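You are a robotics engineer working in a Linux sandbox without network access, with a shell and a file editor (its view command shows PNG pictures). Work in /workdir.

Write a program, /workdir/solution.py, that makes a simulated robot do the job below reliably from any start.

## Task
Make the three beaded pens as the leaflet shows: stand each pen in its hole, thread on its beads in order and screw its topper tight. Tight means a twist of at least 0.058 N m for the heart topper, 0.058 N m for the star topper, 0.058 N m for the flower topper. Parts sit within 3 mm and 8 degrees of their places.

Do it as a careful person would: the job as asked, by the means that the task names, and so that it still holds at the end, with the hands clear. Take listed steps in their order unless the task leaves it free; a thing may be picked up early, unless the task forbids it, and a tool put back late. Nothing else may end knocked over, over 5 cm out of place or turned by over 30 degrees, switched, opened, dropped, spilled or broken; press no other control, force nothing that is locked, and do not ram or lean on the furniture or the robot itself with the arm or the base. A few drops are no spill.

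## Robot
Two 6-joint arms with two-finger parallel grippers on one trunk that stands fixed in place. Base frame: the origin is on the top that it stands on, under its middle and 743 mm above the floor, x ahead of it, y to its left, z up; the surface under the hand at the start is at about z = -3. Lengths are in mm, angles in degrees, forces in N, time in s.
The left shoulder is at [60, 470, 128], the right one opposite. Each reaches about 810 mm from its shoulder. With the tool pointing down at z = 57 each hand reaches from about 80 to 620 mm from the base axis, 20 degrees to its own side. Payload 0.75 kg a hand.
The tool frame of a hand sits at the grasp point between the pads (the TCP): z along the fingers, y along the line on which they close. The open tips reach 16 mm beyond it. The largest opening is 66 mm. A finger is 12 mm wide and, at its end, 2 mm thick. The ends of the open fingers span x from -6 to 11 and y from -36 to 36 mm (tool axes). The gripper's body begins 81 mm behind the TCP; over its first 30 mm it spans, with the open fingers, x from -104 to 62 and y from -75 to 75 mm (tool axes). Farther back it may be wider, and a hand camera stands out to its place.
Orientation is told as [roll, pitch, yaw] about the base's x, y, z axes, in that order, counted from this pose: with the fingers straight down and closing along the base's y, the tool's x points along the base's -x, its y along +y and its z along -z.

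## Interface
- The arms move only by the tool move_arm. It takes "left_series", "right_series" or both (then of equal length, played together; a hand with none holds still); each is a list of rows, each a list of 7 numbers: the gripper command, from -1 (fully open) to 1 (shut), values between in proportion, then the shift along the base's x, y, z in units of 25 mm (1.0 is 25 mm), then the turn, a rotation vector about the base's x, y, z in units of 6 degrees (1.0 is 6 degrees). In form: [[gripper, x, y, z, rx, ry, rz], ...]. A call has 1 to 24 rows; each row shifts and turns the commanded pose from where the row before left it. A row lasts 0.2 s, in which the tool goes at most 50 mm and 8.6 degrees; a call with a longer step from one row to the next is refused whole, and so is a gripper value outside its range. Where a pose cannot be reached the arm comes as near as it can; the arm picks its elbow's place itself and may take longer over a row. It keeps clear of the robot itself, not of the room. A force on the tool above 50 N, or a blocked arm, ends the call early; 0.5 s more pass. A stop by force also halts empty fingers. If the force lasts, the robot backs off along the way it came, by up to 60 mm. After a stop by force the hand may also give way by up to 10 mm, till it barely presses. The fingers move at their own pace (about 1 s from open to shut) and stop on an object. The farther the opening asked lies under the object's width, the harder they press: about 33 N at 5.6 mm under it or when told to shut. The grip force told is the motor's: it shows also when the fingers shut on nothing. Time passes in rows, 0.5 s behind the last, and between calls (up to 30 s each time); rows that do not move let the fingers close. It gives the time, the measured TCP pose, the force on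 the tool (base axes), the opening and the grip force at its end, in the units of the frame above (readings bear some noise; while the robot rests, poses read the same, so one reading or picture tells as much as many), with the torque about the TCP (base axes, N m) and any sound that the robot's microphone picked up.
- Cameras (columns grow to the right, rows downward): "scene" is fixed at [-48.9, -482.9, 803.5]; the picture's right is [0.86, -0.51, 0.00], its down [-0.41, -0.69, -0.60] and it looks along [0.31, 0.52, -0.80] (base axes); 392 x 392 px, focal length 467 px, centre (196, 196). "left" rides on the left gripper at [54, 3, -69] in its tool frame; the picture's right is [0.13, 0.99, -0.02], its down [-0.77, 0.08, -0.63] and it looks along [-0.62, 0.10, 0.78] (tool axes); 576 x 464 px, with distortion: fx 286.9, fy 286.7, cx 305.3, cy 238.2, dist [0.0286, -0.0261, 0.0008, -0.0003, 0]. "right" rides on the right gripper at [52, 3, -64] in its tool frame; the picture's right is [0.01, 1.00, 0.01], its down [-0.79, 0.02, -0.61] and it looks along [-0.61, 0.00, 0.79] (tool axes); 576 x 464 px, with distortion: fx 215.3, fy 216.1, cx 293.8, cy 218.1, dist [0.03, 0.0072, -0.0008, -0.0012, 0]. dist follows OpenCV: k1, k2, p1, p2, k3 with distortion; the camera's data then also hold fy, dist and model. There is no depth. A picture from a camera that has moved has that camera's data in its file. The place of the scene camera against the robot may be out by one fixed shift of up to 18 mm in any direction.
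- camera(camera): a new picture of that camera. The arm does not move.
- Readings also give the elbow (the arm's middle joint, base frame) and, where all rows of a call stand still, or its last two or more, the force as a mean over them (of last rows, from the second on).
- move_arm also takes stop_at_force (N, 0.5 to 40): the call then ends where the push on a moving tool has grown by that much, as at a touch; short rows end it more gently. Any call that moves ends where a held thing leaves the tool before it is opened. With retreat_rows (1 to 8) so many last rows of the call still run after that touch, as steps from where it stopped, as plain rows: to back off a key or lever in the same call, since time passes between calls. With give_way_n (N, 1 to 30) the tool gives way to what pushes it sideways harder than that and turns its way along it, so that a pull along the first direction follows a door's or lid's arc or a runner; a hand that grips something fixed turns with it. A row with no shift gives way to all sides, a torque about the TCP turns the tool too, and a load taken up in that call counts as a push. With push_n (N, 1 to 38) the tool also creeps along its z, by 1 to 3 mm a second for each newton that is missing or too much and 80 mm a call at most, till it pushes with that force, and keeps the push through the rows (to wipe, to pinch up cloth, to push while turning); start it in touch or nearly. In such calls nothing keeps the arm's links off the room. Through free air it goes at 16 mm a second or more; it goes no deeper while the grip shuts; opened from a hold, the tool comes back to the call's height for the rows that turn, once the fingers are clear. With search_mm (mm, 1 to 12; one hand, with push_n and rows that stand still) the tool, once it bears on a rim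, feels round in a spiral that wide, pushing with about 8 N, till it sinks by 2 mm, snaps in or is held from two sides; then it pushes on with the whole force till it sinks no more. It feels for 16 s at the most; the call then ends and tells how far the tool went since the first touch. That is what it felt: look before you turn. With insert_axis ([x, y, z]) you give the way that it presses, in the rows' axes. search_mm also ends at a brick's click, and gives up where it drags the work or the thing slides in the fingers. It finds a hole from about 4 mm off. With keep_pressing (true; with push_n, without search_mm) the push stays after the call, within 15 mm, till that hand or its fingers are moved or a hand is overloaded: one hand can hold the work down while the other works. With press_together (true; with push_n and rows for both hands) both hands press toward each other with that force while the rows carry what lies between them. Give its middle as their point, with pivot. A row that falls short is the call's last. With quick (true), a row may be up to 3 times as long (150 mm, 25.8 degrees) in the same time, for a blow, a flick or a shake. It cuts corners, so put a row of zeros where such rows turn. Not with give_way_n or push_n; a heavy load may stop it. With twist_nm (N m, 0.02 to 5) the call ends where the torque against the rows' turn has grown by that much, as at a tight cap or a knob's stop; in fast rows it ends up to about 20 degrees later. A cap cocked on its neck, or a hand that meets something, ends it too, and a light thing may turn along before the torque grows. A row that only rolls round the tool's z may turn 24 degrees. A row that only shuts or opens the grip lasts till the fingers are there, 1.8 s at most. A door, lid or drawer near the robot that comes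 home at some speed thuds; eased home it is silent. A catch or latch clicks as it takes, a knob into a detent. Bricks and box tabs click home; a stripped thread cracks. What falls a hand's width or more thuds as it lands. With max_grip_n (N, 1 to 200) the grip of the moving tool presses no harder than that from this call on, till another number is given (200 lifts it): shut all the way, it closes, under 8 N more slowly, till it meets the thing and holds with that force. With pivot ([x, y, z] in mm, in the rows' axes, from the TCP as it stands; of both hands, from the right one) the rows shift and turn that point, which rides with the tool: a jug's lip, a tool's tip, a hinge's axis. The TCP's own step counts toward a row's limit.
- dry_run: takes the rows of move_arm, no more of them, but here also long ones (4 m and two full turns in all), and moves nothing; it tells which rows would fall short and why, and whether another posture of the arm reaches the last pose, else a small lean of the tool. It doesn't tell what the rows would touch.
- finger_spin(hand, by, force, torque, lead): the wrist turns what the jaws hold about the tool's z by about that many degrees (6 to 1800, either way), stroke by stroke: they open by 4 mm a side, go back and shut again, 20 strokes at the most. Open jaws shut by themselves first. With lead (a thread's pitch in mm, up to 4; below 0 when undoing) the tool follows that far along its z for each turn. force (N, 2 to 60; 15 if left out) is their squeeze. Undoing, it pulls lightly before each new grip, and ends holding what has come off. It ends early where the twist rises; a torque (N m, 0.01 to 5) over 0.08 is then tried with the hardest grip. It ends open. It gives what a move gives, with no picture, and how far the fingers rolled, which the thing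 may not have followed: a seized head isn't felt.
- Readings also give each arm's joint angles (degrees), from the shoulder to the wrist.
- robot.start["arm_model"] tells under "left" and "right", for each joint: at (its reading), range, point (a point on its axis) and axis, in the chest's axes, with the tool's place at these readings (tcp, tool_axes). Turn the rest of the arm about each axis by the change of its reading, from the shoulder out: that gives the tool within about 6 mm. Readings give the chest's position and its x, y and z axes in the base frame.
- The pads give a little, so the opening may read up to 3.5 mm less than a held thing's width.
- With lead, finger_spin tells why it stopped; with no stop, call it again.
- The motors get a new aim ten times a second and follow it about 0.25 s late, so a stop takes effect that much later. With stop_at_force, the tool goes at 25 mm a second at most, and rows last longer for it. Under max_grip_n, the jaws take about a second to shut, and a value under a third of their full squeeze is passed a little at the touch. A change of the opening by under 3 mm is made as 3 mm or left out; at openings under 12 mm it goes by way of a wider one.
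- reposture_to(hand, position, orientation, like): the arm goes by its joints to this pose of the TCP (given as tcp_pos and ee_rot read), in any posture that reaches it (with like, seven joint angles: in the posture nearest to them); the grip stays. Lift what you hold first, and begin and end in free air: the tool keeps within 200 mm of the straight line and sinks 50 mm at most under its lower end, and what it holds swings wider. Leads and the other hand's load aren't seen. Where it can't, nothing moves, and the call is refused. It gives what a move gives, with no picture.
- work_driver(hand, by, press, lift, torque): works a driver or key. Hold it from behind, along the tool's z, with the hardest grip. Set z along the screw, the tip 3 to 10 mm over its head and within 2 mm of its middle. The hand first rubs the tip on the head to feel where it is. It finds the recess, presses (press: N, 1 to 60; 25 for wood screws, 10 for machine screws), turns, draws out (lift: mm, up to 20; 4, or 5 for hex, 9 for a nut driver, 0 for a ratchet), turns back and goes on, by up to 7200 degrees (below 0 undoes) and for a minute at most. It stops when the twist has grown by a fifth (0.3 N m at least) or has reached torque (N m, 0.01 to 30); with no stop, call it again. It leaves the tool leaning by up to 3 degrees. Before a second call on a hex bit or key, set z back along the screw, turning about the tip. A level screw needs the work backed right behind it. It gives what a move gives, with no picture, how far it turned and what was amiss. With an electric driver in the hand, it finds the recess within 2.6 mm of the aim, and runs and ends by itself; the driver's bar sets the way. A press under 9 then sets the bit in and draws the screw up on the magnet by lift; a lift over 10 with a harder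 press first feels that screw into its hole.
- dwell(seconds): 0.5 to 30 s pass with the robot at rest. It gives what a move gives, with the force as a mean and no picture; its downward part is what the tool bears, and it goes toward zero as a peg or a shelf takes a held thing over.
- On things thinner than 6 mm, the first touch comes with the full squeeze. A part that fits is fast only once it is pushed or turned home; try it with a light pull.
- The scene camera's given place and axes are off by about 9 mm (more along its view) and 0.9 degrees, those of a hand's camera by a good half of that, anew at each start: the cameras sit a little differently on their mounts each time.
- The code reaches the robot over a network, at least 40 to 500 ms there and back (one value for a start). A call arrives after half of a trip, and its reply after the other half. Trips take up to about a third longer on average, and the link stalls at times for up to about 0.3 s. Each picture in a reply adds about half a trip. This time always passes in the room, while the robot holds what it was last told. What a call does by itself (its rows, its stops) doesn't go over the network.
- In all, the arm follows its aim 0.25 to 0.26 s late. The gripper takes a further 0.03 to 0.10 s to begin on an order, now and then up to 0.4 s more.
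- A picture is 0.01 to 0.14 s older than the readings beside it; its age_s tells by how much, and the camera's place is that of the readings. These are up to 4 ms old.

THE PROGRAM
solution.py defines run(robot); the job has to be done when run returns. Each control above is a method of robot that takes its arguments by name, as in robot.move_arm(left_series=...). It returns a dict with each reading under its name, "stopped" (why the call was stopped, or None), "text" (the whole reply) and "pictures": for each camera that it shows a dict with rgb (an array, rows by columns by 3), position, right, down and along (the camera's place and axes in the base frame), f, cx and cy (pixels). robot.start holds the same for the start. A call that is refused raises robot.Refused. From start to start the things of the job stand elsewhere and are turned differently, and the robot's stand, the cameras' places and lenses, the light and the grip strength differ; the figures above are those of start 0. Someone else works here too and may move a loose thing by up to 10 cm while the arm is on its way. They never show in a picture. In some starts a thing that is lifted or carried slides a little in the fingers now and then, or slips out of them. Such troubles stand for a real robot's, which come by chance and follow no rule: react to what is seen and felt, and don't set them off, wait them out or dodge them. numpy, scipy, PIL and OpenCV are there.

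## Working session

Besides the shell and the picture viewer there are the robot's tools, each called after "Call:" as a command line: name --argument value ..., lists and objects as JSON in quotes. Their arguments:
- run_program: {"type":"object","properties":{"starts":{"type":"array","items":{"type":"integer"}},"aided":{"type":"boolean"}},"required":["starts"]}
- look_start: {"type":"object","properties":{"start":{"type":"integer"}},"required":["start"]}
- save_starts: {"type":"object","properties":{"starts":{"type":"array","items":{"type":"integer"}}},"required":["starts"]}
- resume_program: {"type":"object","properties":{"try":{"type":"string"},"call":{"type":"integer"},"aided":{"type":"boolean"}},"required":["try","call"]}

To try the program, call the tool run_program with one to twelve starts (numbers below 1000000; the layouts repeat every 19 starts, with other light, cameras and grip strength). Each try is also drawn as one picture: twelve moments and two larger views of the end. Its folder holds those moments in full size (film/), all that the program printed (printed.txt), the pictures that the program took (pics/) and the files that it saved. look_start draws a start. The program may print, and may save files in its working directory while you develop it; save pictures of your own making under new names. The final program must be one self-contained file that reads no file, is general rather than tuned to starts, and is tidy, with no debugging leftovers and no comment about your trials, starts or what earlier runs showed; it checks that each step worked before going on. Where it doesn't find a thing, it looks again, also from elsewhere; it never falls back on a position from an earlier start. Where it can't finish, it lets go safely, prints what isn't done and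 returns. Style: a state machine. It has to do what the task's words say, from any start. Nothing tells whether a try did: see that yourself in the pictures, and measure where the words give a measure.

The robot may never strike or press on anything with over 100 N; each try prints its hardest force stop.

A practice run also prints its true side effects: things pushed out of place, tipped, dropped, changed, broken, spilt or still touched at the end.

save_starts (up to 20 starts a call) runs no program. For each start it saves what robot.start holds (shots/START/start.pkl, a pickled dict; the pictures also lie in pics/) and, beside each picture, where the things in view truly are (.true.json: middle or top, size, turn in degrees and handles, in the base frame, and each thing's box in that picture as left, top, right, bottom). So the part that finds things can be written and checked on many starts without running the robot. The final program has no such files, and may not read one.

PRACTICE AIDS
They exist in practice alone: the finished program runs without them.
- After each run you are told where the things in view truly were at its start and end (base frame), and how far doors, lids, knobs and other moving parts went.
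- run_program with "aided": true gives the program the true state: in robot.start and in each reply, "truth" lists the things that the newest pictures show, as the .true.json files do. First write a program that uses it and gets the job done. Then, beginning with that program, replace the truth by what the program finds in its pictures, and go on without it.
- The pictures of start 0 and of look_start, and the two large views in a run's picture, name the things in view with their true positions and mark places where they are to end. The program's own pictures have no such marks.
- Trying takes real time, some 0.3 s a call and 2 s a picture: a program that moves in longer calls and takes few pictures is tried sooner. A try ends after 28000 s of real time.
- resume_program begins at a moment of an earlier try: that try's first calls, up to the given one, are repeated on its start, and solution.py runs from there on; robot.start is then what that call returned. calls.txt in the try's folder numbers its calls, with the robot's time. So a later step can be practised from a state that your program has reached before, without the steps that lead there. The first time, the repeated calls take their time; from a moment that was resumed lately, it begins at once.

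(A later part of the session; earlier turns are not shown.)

```bash
cd /workdir && cat src/55_chart.py src/60_room.py src/65_scene.py
```

```text
# --------------------------------------------------------------------------- finding parts

def clutter(kit, views):
    """Balls round the bulky things beside the board: whatever hides the table from every side."""
    cells = np.stack(np.meshgrid(np.arange(160, 560, 20), np.arange(-760, 761, 20),
                                 kit.table + np.arange(10, 131, 20), indexing="ij"), -1)
    looks, free = np.zeros((2,) + cells.shape[:3])
    for view in views:
        pixels = view.project(cells)
        colours, table = view.colours(pixels), view.arm.table_colour
        seen = view.shows(pixels) & (norm(cells - view.place) < 650)
        looks += seen
        free += seen & (angle_between(colours, table) < 3.5 * DEG) & (norm(colours) > 0.6 * norm(table))
    solid = (looks > 0) & (free < 0.1 * looks) & (np.abs(kit.local(cells)[..., 1]) > BOARD_HALF[1] + 15)
    solid = np.logical_and.accumulate(ndimage.binary_opening(solid, np.ones((3, 3, 1))), 2)
    shell = cells[solid & ~ndimage.binary_erosion(solid)]
    return np.c_[shell, np.full(len(shell), 16.0)]


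def standing_out(view, pixels, window):
    """Colours on a grid of pixels, and how much each differs from those round it."""
    colours = view.colours(pixels)
    ground = cv2.medianBlur((colours / view.arm.gains).round().astype(np.uint8), window) * view.arm.gains
    return colours, ground, contrast(colours, ground)


class Chart:
    """A map of the paints that stand out just above the work surface in some views."""

    CELL = 3.0

    def __init__(self, kit, views=()):
        x, y = np.meshgrid(np.arange(-120, 660, self.CELL), np.arange(-660, 660, self.CELL), indexing="ij")
        self.spots = np.stack([x, y, 0 * x], -1)
        self.spots[..., 2] = kit.floor(self.spots)
        self.paints, self.weight = np.zeros(x.shape + (len(PAINTS),), np.float32), np.zeros(x.shape, np.float32)
        self.views, self.given_up, self.ruled_out = [], np.zeros(x.shape, bool), np.zeros(x.shape, bool)
        for view in views:
            self.add(view)

    def add(self, view):
        self.views.append(view)
        points = self.spots + 9 * EZ
        away, pixels = points - view.place, view.project(points)
        seen = (norm(away) < 520) & (-unit(away)[..., 2] > 0.42) & view.shows(pixels)
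        seen[seen] = ~view.hiding.hides(view.place, points[seen])
        if seen.any():
            colours, ground, difference = (field[seen] for field in standing_out(view, pixels, 23))
            suits = view.likeness(colours[:, None], np.arange(len(PAINTS)))
            suits *= ramp(difference, 0.07, 0.08)[:, None]
            suits[:, PAINT["white"]] *= colours.min(-1) > 0.9 * ground.min(-1)
            weight = np.minimum(view.grain(points[seen]) ** -2.0, 3) * unit(away[seen])[:, 2] ** 2 * view.arm.clarity ** 2
            self.paints[seen] += suits * weight[:, None]
            self.weight[seen] += weight

    def peaks(self, part):
        """The spots at which a part's paint shows, the clearest first."""
        share = self.paints[..., PAINT[part.colour]] / np.maximum(self.weight, 1e-3)
        near, wide = (ndimage.gaussian_filter(share, k * part.BULK / self.CELL) for k in (0.5, 2))
        blob = near - 0.8 * wide
        found = (blob == ndimage.maximum_filter(blob, 7)) & (blob > 0.05) & ~self.ruled_out
        return self.spots[found][np.argsort(-blob[found])]

    def find(self, part, room, least=None):
        """The frame of a part that lies outside all things of a room and scores at least so much, or None."""
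        spots = self.peaks(part)
        best, best_score = None, least or part.LIKELY
        for spot in spots[room.free(spots + 9 * EZ) > 3][:14]:
            frame, score = part.found(part.resting(spot), self.views)
            if score > best_score and room.free(part.at(part.MIDDLE, frame)) > 3:
                best, best_score = frame, score
            if best_score > part.LIKELY + 0.15:
                break
        return best

    def rule_out(self, point):
        self.ruled_out |= norm(self.spots[..., :2] - point[:2]) < 20

    def blank(self, near, room):
        """The nearest free spot that no view has shown yet, or None; each is offered once."""
        blank = ndimage.binary_erosion((self.weight < 0.05) & ~self.given_up, np.ones((4, 4)))
        spots = self.spots[::3, ::3][blank[::3, ::3]]
        spots = spots[np.argsort(norm(spots - near))]
        for some in np.array_split(spots, len(spots) // 500 + 1):
            for spot in some[room.free(some + 9 * EZ) > 8][:1]:
                self.given_up |= norm(self.spots - spot) < 40
                return spot
        return None

# --------------------------------------------------------------------------- keeping clear of things

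def finger_balls():
    balls = []
    for z in (15.2, 13, 10, 6, 1, -5, -12, -21, -32, -45, -60):
        x0, x1, y0, y1 = (np.interp(-z, -FINGER_SECTIONS[:, 0], column) for column in FINGER_SECTIONS[:, 1:].T)
        radius, y = (y1 - y0) / 2, (y0 + y1) / 2
        balls.append(ball_row([x0 + 0.8 * radius, y, z], [x1 - 0.8 * radius, y, z], radius, 3))
    return np.concatenate(balls)


FINGER_BALLS = finger_balls()
BODY_BALLS = np.r_[ball_row([0, -60, -88], [0, 60, -88], 28, 5), ball_row([-4, -30, -114], [-4, 30, -114], 39, 2),
                   ball_row([50, 0, -82], [46, 0, -112], 19, 2), ball_row([-88, 0, -118], [-55, 0, -125], 36, 2),
                   ball_row([0, 0, -155], [0, 0, -205], 45, 2)]
TRUNK_BALLS = np.r_[ball_row([0, 0, 0], [0, 0, 30], 60, 2), ball_row([0, 0, 90], [0, 0, 690], 42, 13)]
# An arm's foot, from the point of the base plane under its shoulder.
FOOT_BALLS = ball_row([0, 0, 20], [0, 0, 130], 72, 3)
FOOT_BOXES = np.array([[112, 108, 1], [102, 62, 11], [62, 102, 11]])


def hand_balls(opening):
    finger = FINGER_BALLS + [0, opening / 2, 0, 0]
    return np.r_[finger, finger * [1, -1, 1, 1], BODY_BALLS]


def arm_balls(arm, q, carried):
    """Balls round the forearm and round what is fixed in the tool frame, for rows of joint angles."""
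    elbow, wrist, tool = arm.links.chain(q)
    forearm = apply(arm.base, np.linspace(wrist, elbow, 7, axis=-2)[..., 1:, :])
    forearm = np.concatenate([forearm, np.full(forearm.shape[:-1] + (1,), 48.0)], -1)
    return np.concatenate([moved_balls(arm.base @ tool, carried), forearm], -2)


class Room:
    """What one arm has to keep clear of: the table, boxes and balls."""

    def __init__(self, table=-np.inf, boxes=(), balls=()):
        self.table, self.balls = table, np.concatenate([np.zeros((0, 4)), *balls])
        self.boxes = [(inverse(frame), half) for frame, half in boxes]

    def hides(self, eye, points):
        """Whether a box or ball lies between an eye and points."""
        hidden = np.zeros(points.shape[:-1], bool)
        for back, half in self.boxes:
            hidden |= crosses_box(apply(back, eye), apply(back, points), half)
        flat = points.reshape(-1, 3)
        if not len(flat) or not len(self.balls):
            return hidden
        middle = flat.mean(0)
        aside = norm(across(self.balls[:, :3] - eye, unit(middle - eye))) - self.balls[:, 3]
        return hidden | crosses_balls(eye, points, self.balls[aside < norm(flat - middle).max()])

    def clearance(self, balls):
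        """The least gap that each set of balls leaves."""
        sets = balls.reshape((-1,) + balls.shape[-2:])
        gaps = [self.gaps(sets[k:k + 20]).min(-1) for k in range(0, len(sets), 20)]
        return np.concatenate(gaps + [np.zeros(0)]).reshape(balls.shape[:-2])

    def gaps(self, balls):
        return self.free(balls[..., :3]) - balls[..., 3]

    def free(self, points):
        """How far points are from the nearest thing; balls over 70 mm away may be left out."""
        centres = points.reshape(-1, 3)
        gaps = centres[:, 2] - self.table
        for back, half in self.boxes:
            beyond = np.abs(apply(back, centres)) - half
            gaps = np.minimum(gaps, norm(np.maximum(beyond, 0)) + np.minimum(beyond.max(-1), 0))
        near = self.balls[np.all((self.balls[:, :3] > centres.min(0, initial=1e6) - 70 - self.balls[:, 3:])
                                 & (self.balls[:, :3] < centres.max(0, initial=-1e6) + 70 + self.balls[:, 3:]), 1)]
        if len(near):
            gaps = np.minimum(gaps, (cdist(centres, near[:, :3]) - near[:, 3]).min(1))
        return gaps.reshape(points.shape[:-1])


class Route:
    """The search for a free joint path from where an arm is to a goal."""

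    LEVERS = np.array([550, 550, 400, 200, 200, 100])   # roughly how far each joint moves the hand per radian

    def __init__(self, room, arm, carried, goal):
        self.room, self.arm, self.carried, self.ends = room, arm, carried, np.array([arm.joints, goal])
        self.end_balls = arm_balls(arm, self.ends, carried)
        self.end_gaps = room.gaps(self.end_balls)

    def corners(self):
        """The path's corners after its start: straight or over the top if possible, else by a random search."""
        start, goal = self.ends
        low, high = sorted(self.arm.forward(self.ends)[:, 2, 3])
        ways = [[]] + [[self.arm.raised(q, z) for q in self.ends] for z in (low + 40, high + 30, 170, 240, 320)]
        for margin, vias in itertools.product((14, 8), ways):
            path = [start, *vias, goal]
            if all(self.joins(a, b, margin) for a, b in zip(path, path[1:])):
                return path[1:]
        for margin in (8, 4):
            path = self.grown(margin)
            if path:
                return self.shortened(path, margin)[1:]
        raise Setback(f"the {self.arm.side} arm finds no free way")

    def advance(self, start, end, margin):
        """How far toward end the margin holds, which near the path's ends may be as small as it is there."""
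        path = np.linspace(start, end, int(np.abs(end - start) @ self.LEVERS / 12) + 2)
        for first in range(1, len(path), 12):
            balls = arm_balls(self.arm, path[first:first + 12], self.carried)
            allowed = np.min(self.end_gaps - 2 + 0.15 * norm(balls[:, None] - self.end_balls), 1)
            blocked = np.any(self.room.gaps(balls) < np.minimum(allowed, margin), -1)
            if blocked.any():
                return path[first + blocked.argmax() - 1]
        return end

    def joins(self, start, end, margin):
        return self.advance(start, end, margin) is end

    def grown(self, margin):
        """A path found by growing random trees from both ends till they meet, or None."""
        arm, rng = self.arm, np.random.default_rng(0)
        trees = [[[end]] for end in self.ends]
        low, high = arm.links.low + arm.offsets + 8 * DEG, arm.links.high + arm.offsets - 8 * DEG
        for step in range(400):
            near = trees[step % 2][rng.integers(len(trees[step % 2]))][-1]
            target = near + rng.random() ** 2 * (rng.normal(size=6) * 150 / self.LEVERS + 0.3 * (arm.rest - near))
            target, branches = np.clip(target, low, high), [None, None]
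            for which in (step % 2, 1 - step % 2):
                branch = min(trees[which], key=lambda branch: np.abs(branch[-1] - target) @ self.LEVERS)
                target = self.advance(branch[-1], target, margin)
                branches[which] = [*branch, target]
                if np.any(target != branch[-1]):
                    trees[which].append(branches[which])
            if branches[0][-1] is branches[1][-1]:
                return branches[0] + branches[1][-2::-1]
        return None

    def shortened(self, path, margin):
        if len(path) < 3:
            return path
        farthest = next(k for k in range(len(path) - 1, 0, -1) if k == 1 or self.joins(path[0], path[k], margin))
        return path[:1] + self.shortened(path[farthest:], margin)


# --------------------------------------------------------------------------- the work place

def cheapest(bounds, extra, limit=1200):
    """The index of the least of bounds + extra(indices) and that sum; extra is worked out only as needed."""
    order = np.argsort(bounds)[:limit]
    order = order[np.isfinite(bounds[order])]
    best, least = None, np.inf
    for first in range(0, len(order), 20):
        some = order[first:first + 20]
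        if bounds[some[0]] >= least:
            break
        costs = bounds[some] + extra(some)
        if costs.min() < least:
            best, least = some[costs.argmin()], costs.min()
    return best, least


def crowding(gaps, least, ample):
    """A cost that grows as gaps fall under ample, and is infinite under least."""
    return np.where(gaps < least, np.inf, 2.5 * np.maximum(ample - gaps, 0) / (ample - least))


def elevation(directions):
    return np.arcsin(unit(directions)[..., 2])


def rising(degrees):
    """A wish for a camera at an elevation."""
    return lambda toward: 3 * np.abs(elevation(toward) - degrees * DEG)


class Scene:
    """All that is known of the work place, with the moves and looks that keep clear of it."""

    def __init__(self, arms, kit, leaflet, heaps):
        self.arms, self.kit, self.leaflet, self.parts = arms, kit, leaflet, []
        feet = [pose(place=arm.links.shoulder * [1, 1, 0]) for arm in arms]
        self.boxes = [leaflet.box()] + [(foot, half) for foot in feet for half in FOOT_BOXES]
        self.heaps = heaps
        self.balls = [TRUNK_BALLS, heaps, kit.pin_balls()] + [moved_balls(foot, FOOT_BALLS) for foot in feet]

    def other(self, arm):
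        return self.arms[1 - self.arms.index(arm)]

    def nearest_first(self, point):
        return sorted(self.arms, key=lambda arm: norm(arm.links.shoulder - point))

    @staticmethod
    def carried(arm):
        """Balls round a hand and its load, in the tool frame."""
        hand = hand_balls(arm.opening)
        return np.r_[hand, arm.load.balls(arm.hold)] if arm.load else hand

    def part_balls(self, without=(), wobble=0.0):
        held = [arm.load for arm in self.arms]
        return [part.balls() + [0, 0, 0, wobble * bool(part.fitted_in)] for part in self.parts
                if part.frame is not None and part not in held and part not in without]

    def ground(self):
        return Room(self.kit.table, [self.kit.board_box()])

    def room(self, without=(), more=(), ground=True):
        """Everything but the arms and some parts; more is a list of further balls."""
        boxes = self.boxes + [self.kit.stand_box()] + [self.kit.board_box()] * ground
        return Room(self.kit.table if ground else -np.inf, boxes, [*self.balls, *self.part_balls(without, 3), *more])

    def beside(self, arm, margin=8):
        """Balls round the other arm."""
        other = self.other(arm)
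        return arm_balls(other, other.joints, self.carried(other)) + [0, 0, 0, margin]

    def go(self, arm, goal):
        """Takes an arm to a posture by a free way."""
        if not np.isfinite(goal).all():
            raise Setback(f"the {arm.side} arm cannot reach there")
        arm.move(Route(self.room(more=[self.beside(arm)]), arm, self.carried(arm), goal).corners())
        if not arm.aim_known or arm.miss(arm.forward(goal)) > 5:
            arm.set_aim(goal)

    def park(self, arm):
        if np.abs(arm.joints - arm.rest).max() > 5 * DEG:
            self.go(arm, arm.rest)

    def screens(self, arm):
        """What may block an arm's view."""
        other = self.other(arm)
        return Room(boxes=[self.kit.stand_box(-1.5), self.leaflet.box()],
                    balls=[TRUNK_BALLS - [0, 0, 0, 8], arm_balls(other, other.joints, hand_balls(other.opening) + [0, 0, 0, 2])])

    def look(self, arm):
        view = arm.look()
        view.hiding = self.screens(arm)
        return view

    def vantage(self, arm, points, wish, distances, without, more):
        """The posture from which an arm best sees some points, and its cost.

        wish gives the cost of each direction from the points to the camera.
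        """
        headings, pitches, sights, distance = np.array(list(itertools.product(
            np.arange(0, 360, 15) * DEG, np.arange(-36, 61, 12) * DEG, np.array([14, 30]) * DEG, distances))).T
        axes = tool_axes(headings, pitches)
        toward = -(axes @ about(1, -sights))[..., 2]
        middle = points.mean(0)
        eyes = middle + toward * distance[:, None]
        q = arm.solve(pose(axes, eyes - axes @ arm.eye[:3, 3]))
        room, screens = self.room(more=[self.beside(arm, 15), *more]), self.screens(arm)
        parts, hand = Room(balls=[*self.part_balls(without), self.heaps]), hand_balls(FULL_OPENING)

        def hindrance(some):
            hidden = np.array([np.mean(screens.hides(eye, points) | parts.hides(eye, points)) for eye in eyes[some]])
            return crowding(room.clearance(arm_balls(arm, q[some], hand)), 12, 24) + np.where(hidden > 0.6, np.inf, 8 * hidden)

        travel = np.nan_to_num(np.abs(q - arm.joints).max(-1))
        against_leaflet = Room(boxes=[self.leaflet.box()]).hides(middle, middle - toward * (
            (middle[2] - self.kit.table) / np.maximum(toward[:, 2:], 0.1)))
        best, cost = cheapest(0.6 * arm.strain(q) + 0.3 * travel + wish(toward) + np.abs(distance - distances[0]) / 60
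                              + 0.8 * against_leaflet, hindrance)
        return (None if best is None else q[best]), cost

    def turn_to(self, arms, points, wish, distances=(150, 185, 225, 290), without=(), more=()):
        """Takes the best placed of some free arms to a vantage on some points. Returns that arm, or None."""
        arm, (q, _) = min(((arm, self.vantage(arm, points, wish, distances, without, more)) for arm in arms),
                          key=lambda choice: choice[1][1])
        if q is None:
            return None
        self.go(arm, q)
        if arm.opening < FULL_OPENING - 8:
            arm.open()
        return arm

    def new_view(self, points, views=(), wish=rising(50), **options):
        """A view of some points from another side than that of some views."""
        def apart(toward):
            angles = [angle_between(toward, view.place - points.mean(0)) for view in views]
            return wish(toward) + 4 * sum(np.exp(-(angle / (45 * DEG)) ** 2) for angle in angles)

        arm = self.turn_to([arm for arm in self.arms if not arm.load and arm.way_out is None], points, apart, **options)
        if arm is None:
            raise Setback("no hand can get a view")
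        return self.look(arm)

    def two_views(self, points, **options):
        first = self.new_view(points, **options)
        return [first, self.new_view(points, [first], **options)]

    def refresh_near(self, part, views):
        """Looks among some views for the loose neighbours of a part that are not where they were."""
        chart = None
        for other in self.parts:
            if other is part or other.fitted_in or other.frame is not None and (
                    norm(other.middle - part.middle) > 150 or other.match(other.frame, views, 2.2) > 0.3):
                continue
            chart = chart or Chart(self.kit, views)
            frame = chart.find(other, self.room([other]), other.LIKELY + 0.1)
            other.frame = other.frame if frame is None else frame
```

```bash
cd /workdir && cat src/70_plan.py src/40_kit.py src/45_leaflet.py
```

```text
# --------------------------------------------------------------------------- choosing grasps

HOVER = 38.0        # height from which a hand comes down on a part, and to which it lifts it
BACK_OFF = 42.0     # how far a hand draws back along its fingers from a standing pen
BARREL_OPENING = 27.0


def drawn_back(tools, by=BACK_OFF):
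    return tools @ pose(place=-by * EZ)


class Grasp(NamedTuple):
    arm: Arm
    frame: np.ndarray       # the part's frame
    hold: np.ndarray        # the same in the tool frame
    width: float
    opening: float
    cost: float

    @property
    def tool(self):
        return self.frame @ inverse(self.hold)


class Planner:
    """Chooses arms and poses."""

    def __init__(self, scene):
        self.scene = scene

    def pinches(self, hold, opening):
        """Tool poses for a hold, raised a little where the fingertips would touch the surface, with their costs."""
        closings = np.r_[hold.closings, -hold.closings]
        down, pitches = unit(across(-EZ, closings)), np.arange(-56, 57, 7) * DEG
        axes = (np.stack([np.cross(closings, down), closings, down], -1)[:, None] @ about(1, pitches)).reshape(-1, 3, 3)
        tools = pose(axes, hold.point - axes @ PINCH)
        tips = moved_balls(tools, hand_balls(opening)[hand_balls(opening)[:, 2] > 0])
        lift = np.maximum(np.max(self.scene.kit.floor(tips[..., :3]) + 1.8 + tips[..., 3] - tips[..., 2], -1), 0)
        costs = (np.tile(hold.costs, 2)[:, None] + 0.5 * pitches ** 2).ravel() + 0.2 * lift
        return shifted(tools, lift[:, None] * EZ)[lift < 4.6], costs[lift < 4.6]

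    def grasps(self, arm, part, failed=()):
        """The ways in which an arm can take a part, one for each way that it then sits in the fingers."""
        ground, room, found = self.scene.ground(), self.scene.room([part], ground=False), []
        for hold, (slack, price) in itertools.product(part.holds(), ((16, 0), (8, 0.8))):
            tools, costs = self.pinches(hold, hold.width + slack)
            q, above = arm.solve(tools), arm.solve(shifted(tools, HOVER * EZ))
            costs = costs + price + 0.6 * np.maximum(arm.strain(q), arm.strain(above))
            costs += sum(2 * np.exp(-(norm(tools[:, :3, 1:3].reshape(-1, 6) - tool[:3, 1:3].ravel()) / 0.4) ** 2)
                         + np.abs(tools[:, :3, 1] @ tool[:3, 1]) ** 8 for tool in failed)
            some = np.flatnonzero(np.isfinite(costs) & (np.abs(q - above).max(-1) < 0.8))
            balls = arm_balls(arm, q[some], hand_balls(hold.width + slack))
            clear = ground.clearance(balls + [0, 0, 0, 0.15] * balls[..., 3:]) > 1
            some, balls = some[clear], balls[clear]
            gaps = np.minimum(room.clearance(balls), room.clearance(balls + [0, 0, HOVER / 2, 0]))
            for tool, cost in zip(tools[some], costs[some] + crowding(gaps, 0.3, 6)):
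                found += [Grasp(arm, frame, inverse(tool) @ frame, hold.width, hold.width + slack, cost)
                          for frame in part.ways_up() if np.isfinite(cost)]
        found.sort(key=lambda grasp: -grasp.cost)
        return list({tuple(np.round(np.r_[grasp.hold[:3, 2] * 9, grasp.hold[:3, 3] / 8])): grasp for grasp in found}.values())

    def placing(self, part, seat, grasps):
        """Of one arm's grasps the best one to fit a part, the tool's pose as it meets the seat, and the cost."""
        if not grasps:
            return None, None, np.inf
        arm = grasps[0].arm
        frames = pose(about(2, np.arange(0, 360, 10) * DEG), seat.at(seat.MOUTH) - EZ * part.ENTRY * part.scale)
        tools = (frames @ inverse(np.array([grasp.hold for grasp in grasps]))[:, None]).reshape(-1, 4, 4)
        deep = shifted(tools, -part.PUSHED * EZ)
        q = np.array([arm.solve(poses) for poses in (shifted(tools, 25 * EZ), deep, drawn_back(deep))])
        costs = np.repeat([grasp.cost for grasp in grasps], len(frames)) + arm.strain(q).max(0)
        sight = elevation(tools[:, :3, :3] @ (arm.eye[:3, 3] - PINCH))
        costs += 1.5 * np.maximum(np.abs(sight - 20 * DEG) - 15 * DEG, 0)
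        room, own = self.scene.room([part, seat]), Room(balls=self.scene.part_balls([part]))

        def hindrance(some):
            hand = hand_balls(max(grasps[k // len(frames)].width for k in some) + RELEASE)
            balls = arm_balls(arm, q[:, some], hand)
            return (crowding(room.clearance(balls).min(0), 2, 12) + np.where(own.clearance(balls).min(0) < 2, np.inf, 0)
                    + np.where(np.ptp(q[:, some], axis=0).max(-1) > 0.8, np.inf, 0))

        best, cost = cheapest(costs, hindrance)
        return (None, None, cost) if best is None else (grasps[best // len(frames)], tools[best], cost)

    def direct(self, part, seat, failed=()):
        """The best grasp that takes a part straight to its seat, or None, and its cost."""
        choices = [self.placing(part, seat, self.grasps(arm, part, failed)) for arm in self.scene.arms]
        return min(choices, key=lambda choice: choice[2])[::2]

    def resting_places(self, part, toward):
        """Sets of frames, each turned round one spot, in which a part can be set down; the handiest spots first."""
        kit, room = self.scene.kit, self.scene.room([part], ground=False)
        spots = np.array(list(itertools.product(range(110, 480, 15), range(-390, 391, 15), [0.0])))
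        spots[:, 2] = kit.floor(spots)
        level = np.all(kit.floor(spots[:, None] + 28 * ring(8)) == spots[:, 2:], 1) & (spots[:, 2] < kit.top)
        costs = (np.abs(norm(spots - toward.links.shoulder) - 370) + 0.15 * norm(spots - part.middle)
                 + 3 * np.maximum(70 - room.free(spots), 0) + np.where(level, 0, np.inf))
        axes = about(2, np.arange(0, 360, 30) * DEG) @ part.laid_flat()
        frames = pose(axes, -axes[..., 2] * part.MIDDLE * part.scale)
        frames = shifted(frames, -EZ * np.min(part.balls(frames[0]) @ [0, 0, 1, -1]))
        while np.isfinite(costs.min()):
            spot = spots[costs.argmin()]
            balls = part.balls(shifted(frames, spot))
            free = (room.clearance(balls) > 8) & np.all(kit.floor(balls[..., :3]) == spot[2], -1)
            costs[norm(spots - spot) < (60 if free.any() else 1)] = np.inf
            if free.any():
                yield shifted(frames[free], spot)

    def setting_down(self, part, grasps, frame):
        """Of one arm's grasps the best one to set a part down in a frame, and its cost."""
        arm, room, ground = grasps[0].arm, self.scene.room([part], ground=False), self.scene.ground()
        tools = frame @ inverse(np.array([grasp.hold for grasp in grasps]))
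        q = arm.solve(np.array([tools, shifted(tools, HOVER * EZ)]))

        def hindrance(some):
            balls = arm_balls(arm, q[0, some], hand_balls(grasps[0].width + RELEASE))
            return crowding(room.clearance(balls), 1, 8) + 3 * crowding(ground.clearance(balls), -14, 0)

        best, cost = cheapest(np.array([grasp.cost for grasp in grasps]) + 0.6 * arm.strain(q).max(0), hindrance)
        return (None if best is None else grasps[best]), cost

    def detour(self, part, seat, grasps_by_arm):
        """A grasp, and a frame in which to set a part down so that it can then be taken straight to its seat."""
        lying, best = part.frame, (None, None, np.inf)
        places = self.resting_places(part, self.scene.nearest_first(seat.middle)[0])
        try:
            for tried, frames in enumerate(list(itertools.islice(places, 8))):
                for frame, grasps in itertools.product(frames, filter(None, grasps_by_arm)):
                    grasp, cost = self.setting_down(part, grasps, frame)
                    if cost < best[2]:
                        part.frame = frame
                        cost += min(self.direct(part, seat)[1], 50)
                        best = min(best, (grasp, frame, cost), key=lambda way: way[2])
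                if best[2] < 6 + 2 * tried:
                    break
        finally:
            part.frame = lying
        return best[:2]

    @staticmethod
    def over(arm, topper):
        """The posture in which an arm holds a topper's faces from above with most wrist roll ahead, or None."""
        point = topper.at(topper.MIDDLE)
        square = topper.frame[:3, :3] @ about(2, [0, np.pi]) @ TOOL_DOWN
        hinge = np.cross(EZ, unit(across(arm.links.shoulder - point, EZ)))
        for tilt in np.arange(0, 8, 0.5) * DEG:
            axes = turn(hinge * tilt) @ square
            q = arm.solve(pose(axes, point - axes[..., 2] * PINCH[2]))
            q = q[q[:, 2] > arm.links.crank + 14 * DEG]
            if len(q):
                return q[np.argmin(q[:, 5] * arm.links.signs[5])]
        return None

    def turners(self, topper):
        """The arms that can turn a topper, the nearest first."""
        return [arm for arm in self.scene.nearest_first(topper.middle) if self.over(arm, topper) is not None]

    def screwing(self, pen, topper):
        """The arm that is to turn a topper, and the pose in which the other holds the pen's barrel."""
        headings, pitches, rolls, heights, depths = np.array(list(itertools.product(
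            np.arange(0, 360, 4) * DEG, np.arange(54, 97, 7) * DEG, (0, np.pi), (20, 28), (3, 0)))).T
        axes = tool_axes(headings, pitches) @ about(2, rolls)
        tools = pose(axes, pen.at(Hole.DEPTH + heights[:, None]) - axes @ PINCH + axes[..., 2] * depths[:, None])
        for turner in self.turners(topper):
            holder = self.scene.other(turner)
            swept = arm_balls(turner, self.over(turner, topper) + np.outer(np.arange(0, 360, 30) * DEG, ROLL), hand_balls(46))
            room = self.scene.room([pen], [swept[swept[..., 3] > 8] + [0, 0, 0, 8]])
            q = holder.solve(np.array([tools, drawn_back(tools)]))
            costs = 0.6 * holder.strain(q).max(0) - 0.1 * depths + np.where(np.ptp(q, axis=0).max(-1) < 0.6, 0, np.inf)
            best, _ = cheapest(costs, lambda some: crowding(
                room.clearance(arm_balls(holder, q[:, some], hand_balls(BARREL_OPENING))).min(0), -1.5, 10), 3000)
            if best is not None:
                return turner, tools[best]
        raise Setback(f"the hands find no room to tighten the {topper}")

# --------------------------------------------------------------------------- the board and the stand

HOLE_PITCH, HOLE_RADIUS = 68.0, 6.2
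STAND_HALF, STAND_HEIGHT = np.array([32.0, 105.0]), 42.0
BOARD_HALF, BOARD_HEIGHT = np.array([110.0, 290.0]), 12.0
BOARD_PINS = [*itertools.product((-65, 0, 65), (-150, -203, -256)), *itertools.product((-82,), (-60, 0, 60))]


def hole_rays(view):
    """Rays to the dark spots that have a hole's size at about the stand's height."""
    light = cv2.GaussianBlur(view.rgb.max(2), (0, 0), 0.8)
    around = cv2.morphologyEx(light, cv2.MORPH_CLOSE, np.ones((31, 31), np.uint8))
    _, labels, stats, centres = cv2.connectedComponentsWithStats((light < 0.5 * around).astype(np.uint8))
    likely = (stats[:, 4] > 8) & (stats[:, 4] < 900) & view.shows(centres) & (view.rays(centres)[:, 2] < -0.4)
    for label in np.flatnonzero(likely):
        spot = view.on_plane(np.argwhere(labels == label)[:, ::-1], 50 * EZ)
        widths = 4 * np.sqrt(np.abs(np.linalg.eigvalsh(np.cov(spot[:, :2].T))))
        if 8.5 < widths.min() and widths.max() < 16:
            yield view.place, unit(spot.mean(0) - view.place), spot.mean(0)


def stand_outline(eye):
    holes = [circle(eye, EY * k * HOLE_PITCH, HOLE_RADIUS, 16) for k in (1, 0, -1)]
    foot, facing = rectangle(eye, STAND_HALF, 0.6 - STAND_HEIGHT, 6)
    return Outline.joined([*holes, rectangle(eye, STAND_HALF, 0, 16)[0], foot.only(facing)])


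class Kit:
    """Where the stand and its board are. The frame lies on the stand, at its middle hole."""

    def __init__(self, views):
        holes = self.find_holes(views)
        along = holes[0] - holes[2]
        self.frame = pose(about(2, np.arctan2(-along[0], along[1])), holes.mean(0))
        self.scale = norm(along) / 2 / HOLE_PITCH
        fit = Fit(views, self.outline, [2, 2, 2, 0.01, 0.01, 0.02, 0.01])
        if fit.share < 0.6:
            raise Setback("the stand does not match its pictures")
        self.frame, self.scale = nudged(self.frame, fit.values), self.scale + fit.values[6]
        self.board_frame = self.frame @ pose(place=-EZ * STAND_HEIGHT * self.scale)

    @staticmethod
    def find_holes(views):
        found = [ray for view in views for ray in hole_rays(view)]
        if len(found) < 6:
            raise Setback("the stand's holes are not to be seen")
        origins, rays, spots = np.moveaxis(found, 1, 0)
        near, holes = norm(spots[:, None] - spots) < 12, []
        while near.sum(1).max() >= 2 and len(holes) < 8:
            group = near[near.sum(1).argmax()].copy()
            holes.append(meet(origins[group], rays[group]))
            near[group] = near[:, group] = False
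        for three in itertools.combinations(holes, 3):
            a, b, c = sorted(three, key=lambda hole: -hole[1])
            if norm(a + c - 2 * b) < 8 and abs(norm(a - c) / 2 / HOLE_PITCH - 1) < 0.15:
                return np.array([a, b, c])
        raise Setback("the stand's holes are not to be seen")

    def outline(self, values, view):
        frame, scale = nudged(self.frame, values), self.scale + values[6]
        board, facing = rectangle(eye_in(frame, scale, view), BOARD_HALF, -STAND_HEIGHT - 0.4, 16)
        board = board.placed(frame, scale)
        return Outline.joined([stand_outline(eye_in(frame, scale, view)).placed(frame, scale),
                               board.only(~facing & ~self.hides(view.place, board.points))])

    def tune_colours(self, arm, views):
        """Sets a camera's gains to show the board as a middle grey, and its paints to differ from the table."""
        spots = self.spot(np.random.default_rng(0).uniform(-1, 1, (900, 3)) * [190, 380, 0])
        spots[:, 2] = self.floor(spots)
        views = [view for view in views if view.arm is arm]
        colours = np.array([view.colours(view.project(spots)) for view in views]) / arm.gains
        seen = np.array([view.shows(view.project(spots)) & ~self.hides(view.place, spots) for view in views])
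        board, table = (np.median(colours[seen & (spots[:, 2] == level)], 0) for level in (self.board, self.table))
        arm.gains, arm.clarity = (0.5 / board).astype(np.float32), 1 - 0.7 * ramp(board.max(), 190, 60)
        arm.table_colour = table * arm.gains
        hue, saturation, _ = hsv(arm.table_colour)
        for paint in WOODY_PAINTS:
            middle, tolerance, pale = arm.palette[paint, :3]
            if abs((hue - middle + 180) % 360 - 180) < tolerance + 5:
                arm.palette[paint, 2] = max(pale, saturation + 0.08)

    def level(self):
        """Takes the stand's top as level. Returns the small turn that this means for all else."""
        change = turned(np.eye(4), swing(self.frame[:3, 2], EZ), self.frame[:3, 3])
        self.frame, self.board_frame = change @ self.frame, change @ self.board_frame
        return change

    @property
    def top(self):
        return self.frame[2, 3]

    @property
    def board(self):
        return self.top - STAND_HEIGHT * self.scale

    @property
    def table(self):
        return self.board - BOARD_HEIGHT * self.scale

    def spot(self, local):
        return apply(self.frame, np.multiply(local, self.scale))

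    def local(self, points):
        return apply(inverse(self.frame), points) / self.scale

    def stand_box(self, margin=0.0):
        half = np.r_[STAND_HALF, STAND_HEIGHT] * self.scale
        return self.frame @ pose(place=-EZ * half[2]), half + margin

    def board_box(self):
        return self.board_frame @ pose(place=-EZ * 50), np.r_[BOARD_HALF * self.scale, 50]

    def pin_balls(self):
        pins = np.concatenate([ball_row([x, y, 2], [x, y, 8.5], 1.6, 3) for x, y in BOARD_PINS])
        return moved_balls(self.board_frame, pins * self.scale)

    def hides(self, eye, points):
        return Room(boxes=[self.stand_box(2)]).hides(eye, points)

    def floor(self, points):
        """The height of the surface at the places of points."""
        over = [np.all(np.abs(apply(inverse(frame), points)[..., :2]) < half * self.scale, -1)
                for frame, half in ((self.frame, STAND_HALF), (self.board_frame, BOARD_HALF))]
        return np.select(over, [self.top, self.board], self.table)


# --------------------------------------------------------------------------- the leaflet

PEN_COLOURS = ["pink", "purple", "teal"]
BEAD_COLOURS = ["red", "pink", "blue", "purple", "teal", "yellow", "white", "white", "white"]
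TOPPER_COLOURS = ["red", "yellow", "orange"]


class Leaflet:
    """The leaning card. Its frame lies in the middle of its lower edge: x right, y up, z out."""

    # How the picture of the finished set is laid out: barrel, three beads and topper of each pen.
    FINISHED = np.array([[(51 + 26.3 * pen, height - 3.5 * pen) for height in (69, 81.4, 88.7, 96, 108.5)]
                         for pen in (-1, 0, 1)])

    def __init__(self, points, kit):
        local = kit.local(points)
        points = points[(np.abs(local[:, 0] - 265) < 135) & (np.abs(local[:, 1]) < 400)
                        & (np.abs(points[:, 2] - kit.table - 155) < 145)]
        if len(points) < 60:
            raise Setback("the leaflet is not to be seen")
        trios = points[np.random.default_rng(0).integers(len(points), size=(300, 3))]
        normals = unit(np.cross(trios[:, 1] - trios[:, 0], trios[:, 2] - trios[:, 0]))
        flat = (np.abs(dot(points - trios[:, :1], normals[:, None])) < 2) & (norm(normals) > 0.5)[:, None]
        points = points[flat[flat.sum(1).argmax()]]
        middle = points.mean(0)
        out = np.linalg.svd(points - middle, full_matrices=False)[2][2]
        out = -out * np.sign(out[0])
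        right = unit(np.cross(EZ, out))
        up = np.cross(out, right)
        foot = middle - up * (middle[2] - kit.table) / up[2]
        sideways = np.sort((points - foot) @ right)
        sideways = max(np.split(sideways, np.flatnonzero(np.diff(sideways) > 25) + 1), key=len)
        self.frame = pose(np.c_[right, up, out], foot + right * (sideways.min() + sideways.max()) / 2)
        self.width = np.ptp(sideways) + 25

    def box(self):
        """A box round the card and what lies hidden behind it."""
        return self.frame @ pose(place=[0, 0.365 * self.width, -150]), np.array([0.52, 0.38, 0]) * self.width + 150 * EZ

    def picture(self, views):
        """The lower half as seen from the front, at 1 mm a pixel and with white paper."""
        x, y = np.meshgrid(np.arange(-200, 200), np.arange(160), indexing="ij")
        points = apply(self.frame, np.stack([x, y, 0 * x], -1))
        total, weights = 0.0, 1e-12
        for view in views:
            pixels = view.project(points)
            sharpness = view.arm.clarity * np.abs(unit(points - view.place) @ self.frame[:3, 2]) / view.grain(points)
            weight = (view.shows(pixels) * sharpness ** 6)[..., None]
            total, weights = total + view.colours(pixels) * weight, weights + weight
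        picture = total / weights
        return picture / np.maximum(np.percentile(picture[200:, 40:], 75, (0, 1)), 0.01)

    def read(self, views, tolerance=18 * DEG):
        """The colours of each pen's parts from the barrel up, left pen first; None if they are not clear."""
        picture = ndimage.gaussian_filter(self.picture(views), (0.8, 0.8, 0))
        kinds = [PEN_COLOURS] + [BEAD_COLOURS] * 3 + [TOPPER_COLOURS]
        inks = np.array([ndimage.gaussian_filter(np.max(
            [likeness(picture, np.array(PAINTS[name])) for name in names if name != "white"], 0), 1.2) for names in kinds])
        shifts = np.array(list(itertools.product(range(160, 241), range(-10, 11))))
        places = np.concatenate([(self.FINISHED * size + shifts[:, None, None]).round().astype(int)
                                 for size in np.arange(0.82, 1.12, 0.02)])
        best = places[inks[np.arange(5), places[..., 0], places[..., 1]].sum((1, 2)).argmax()]
        colours = picture[best[..., 0], best[..., 1]]
        names, mismatches = zip(named(colours[:, 0], PEN_COLOURS), named(colours[:, 1:4].reshape(9, 3), BEAD_COLOURS),
                                named(colours[:, 4], TOPPER_COLOURS))
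        return np.hstack([np.reshape(row, (3, -1)) for row in names]).tolist() if max(mismatches) < tolerance else None
```

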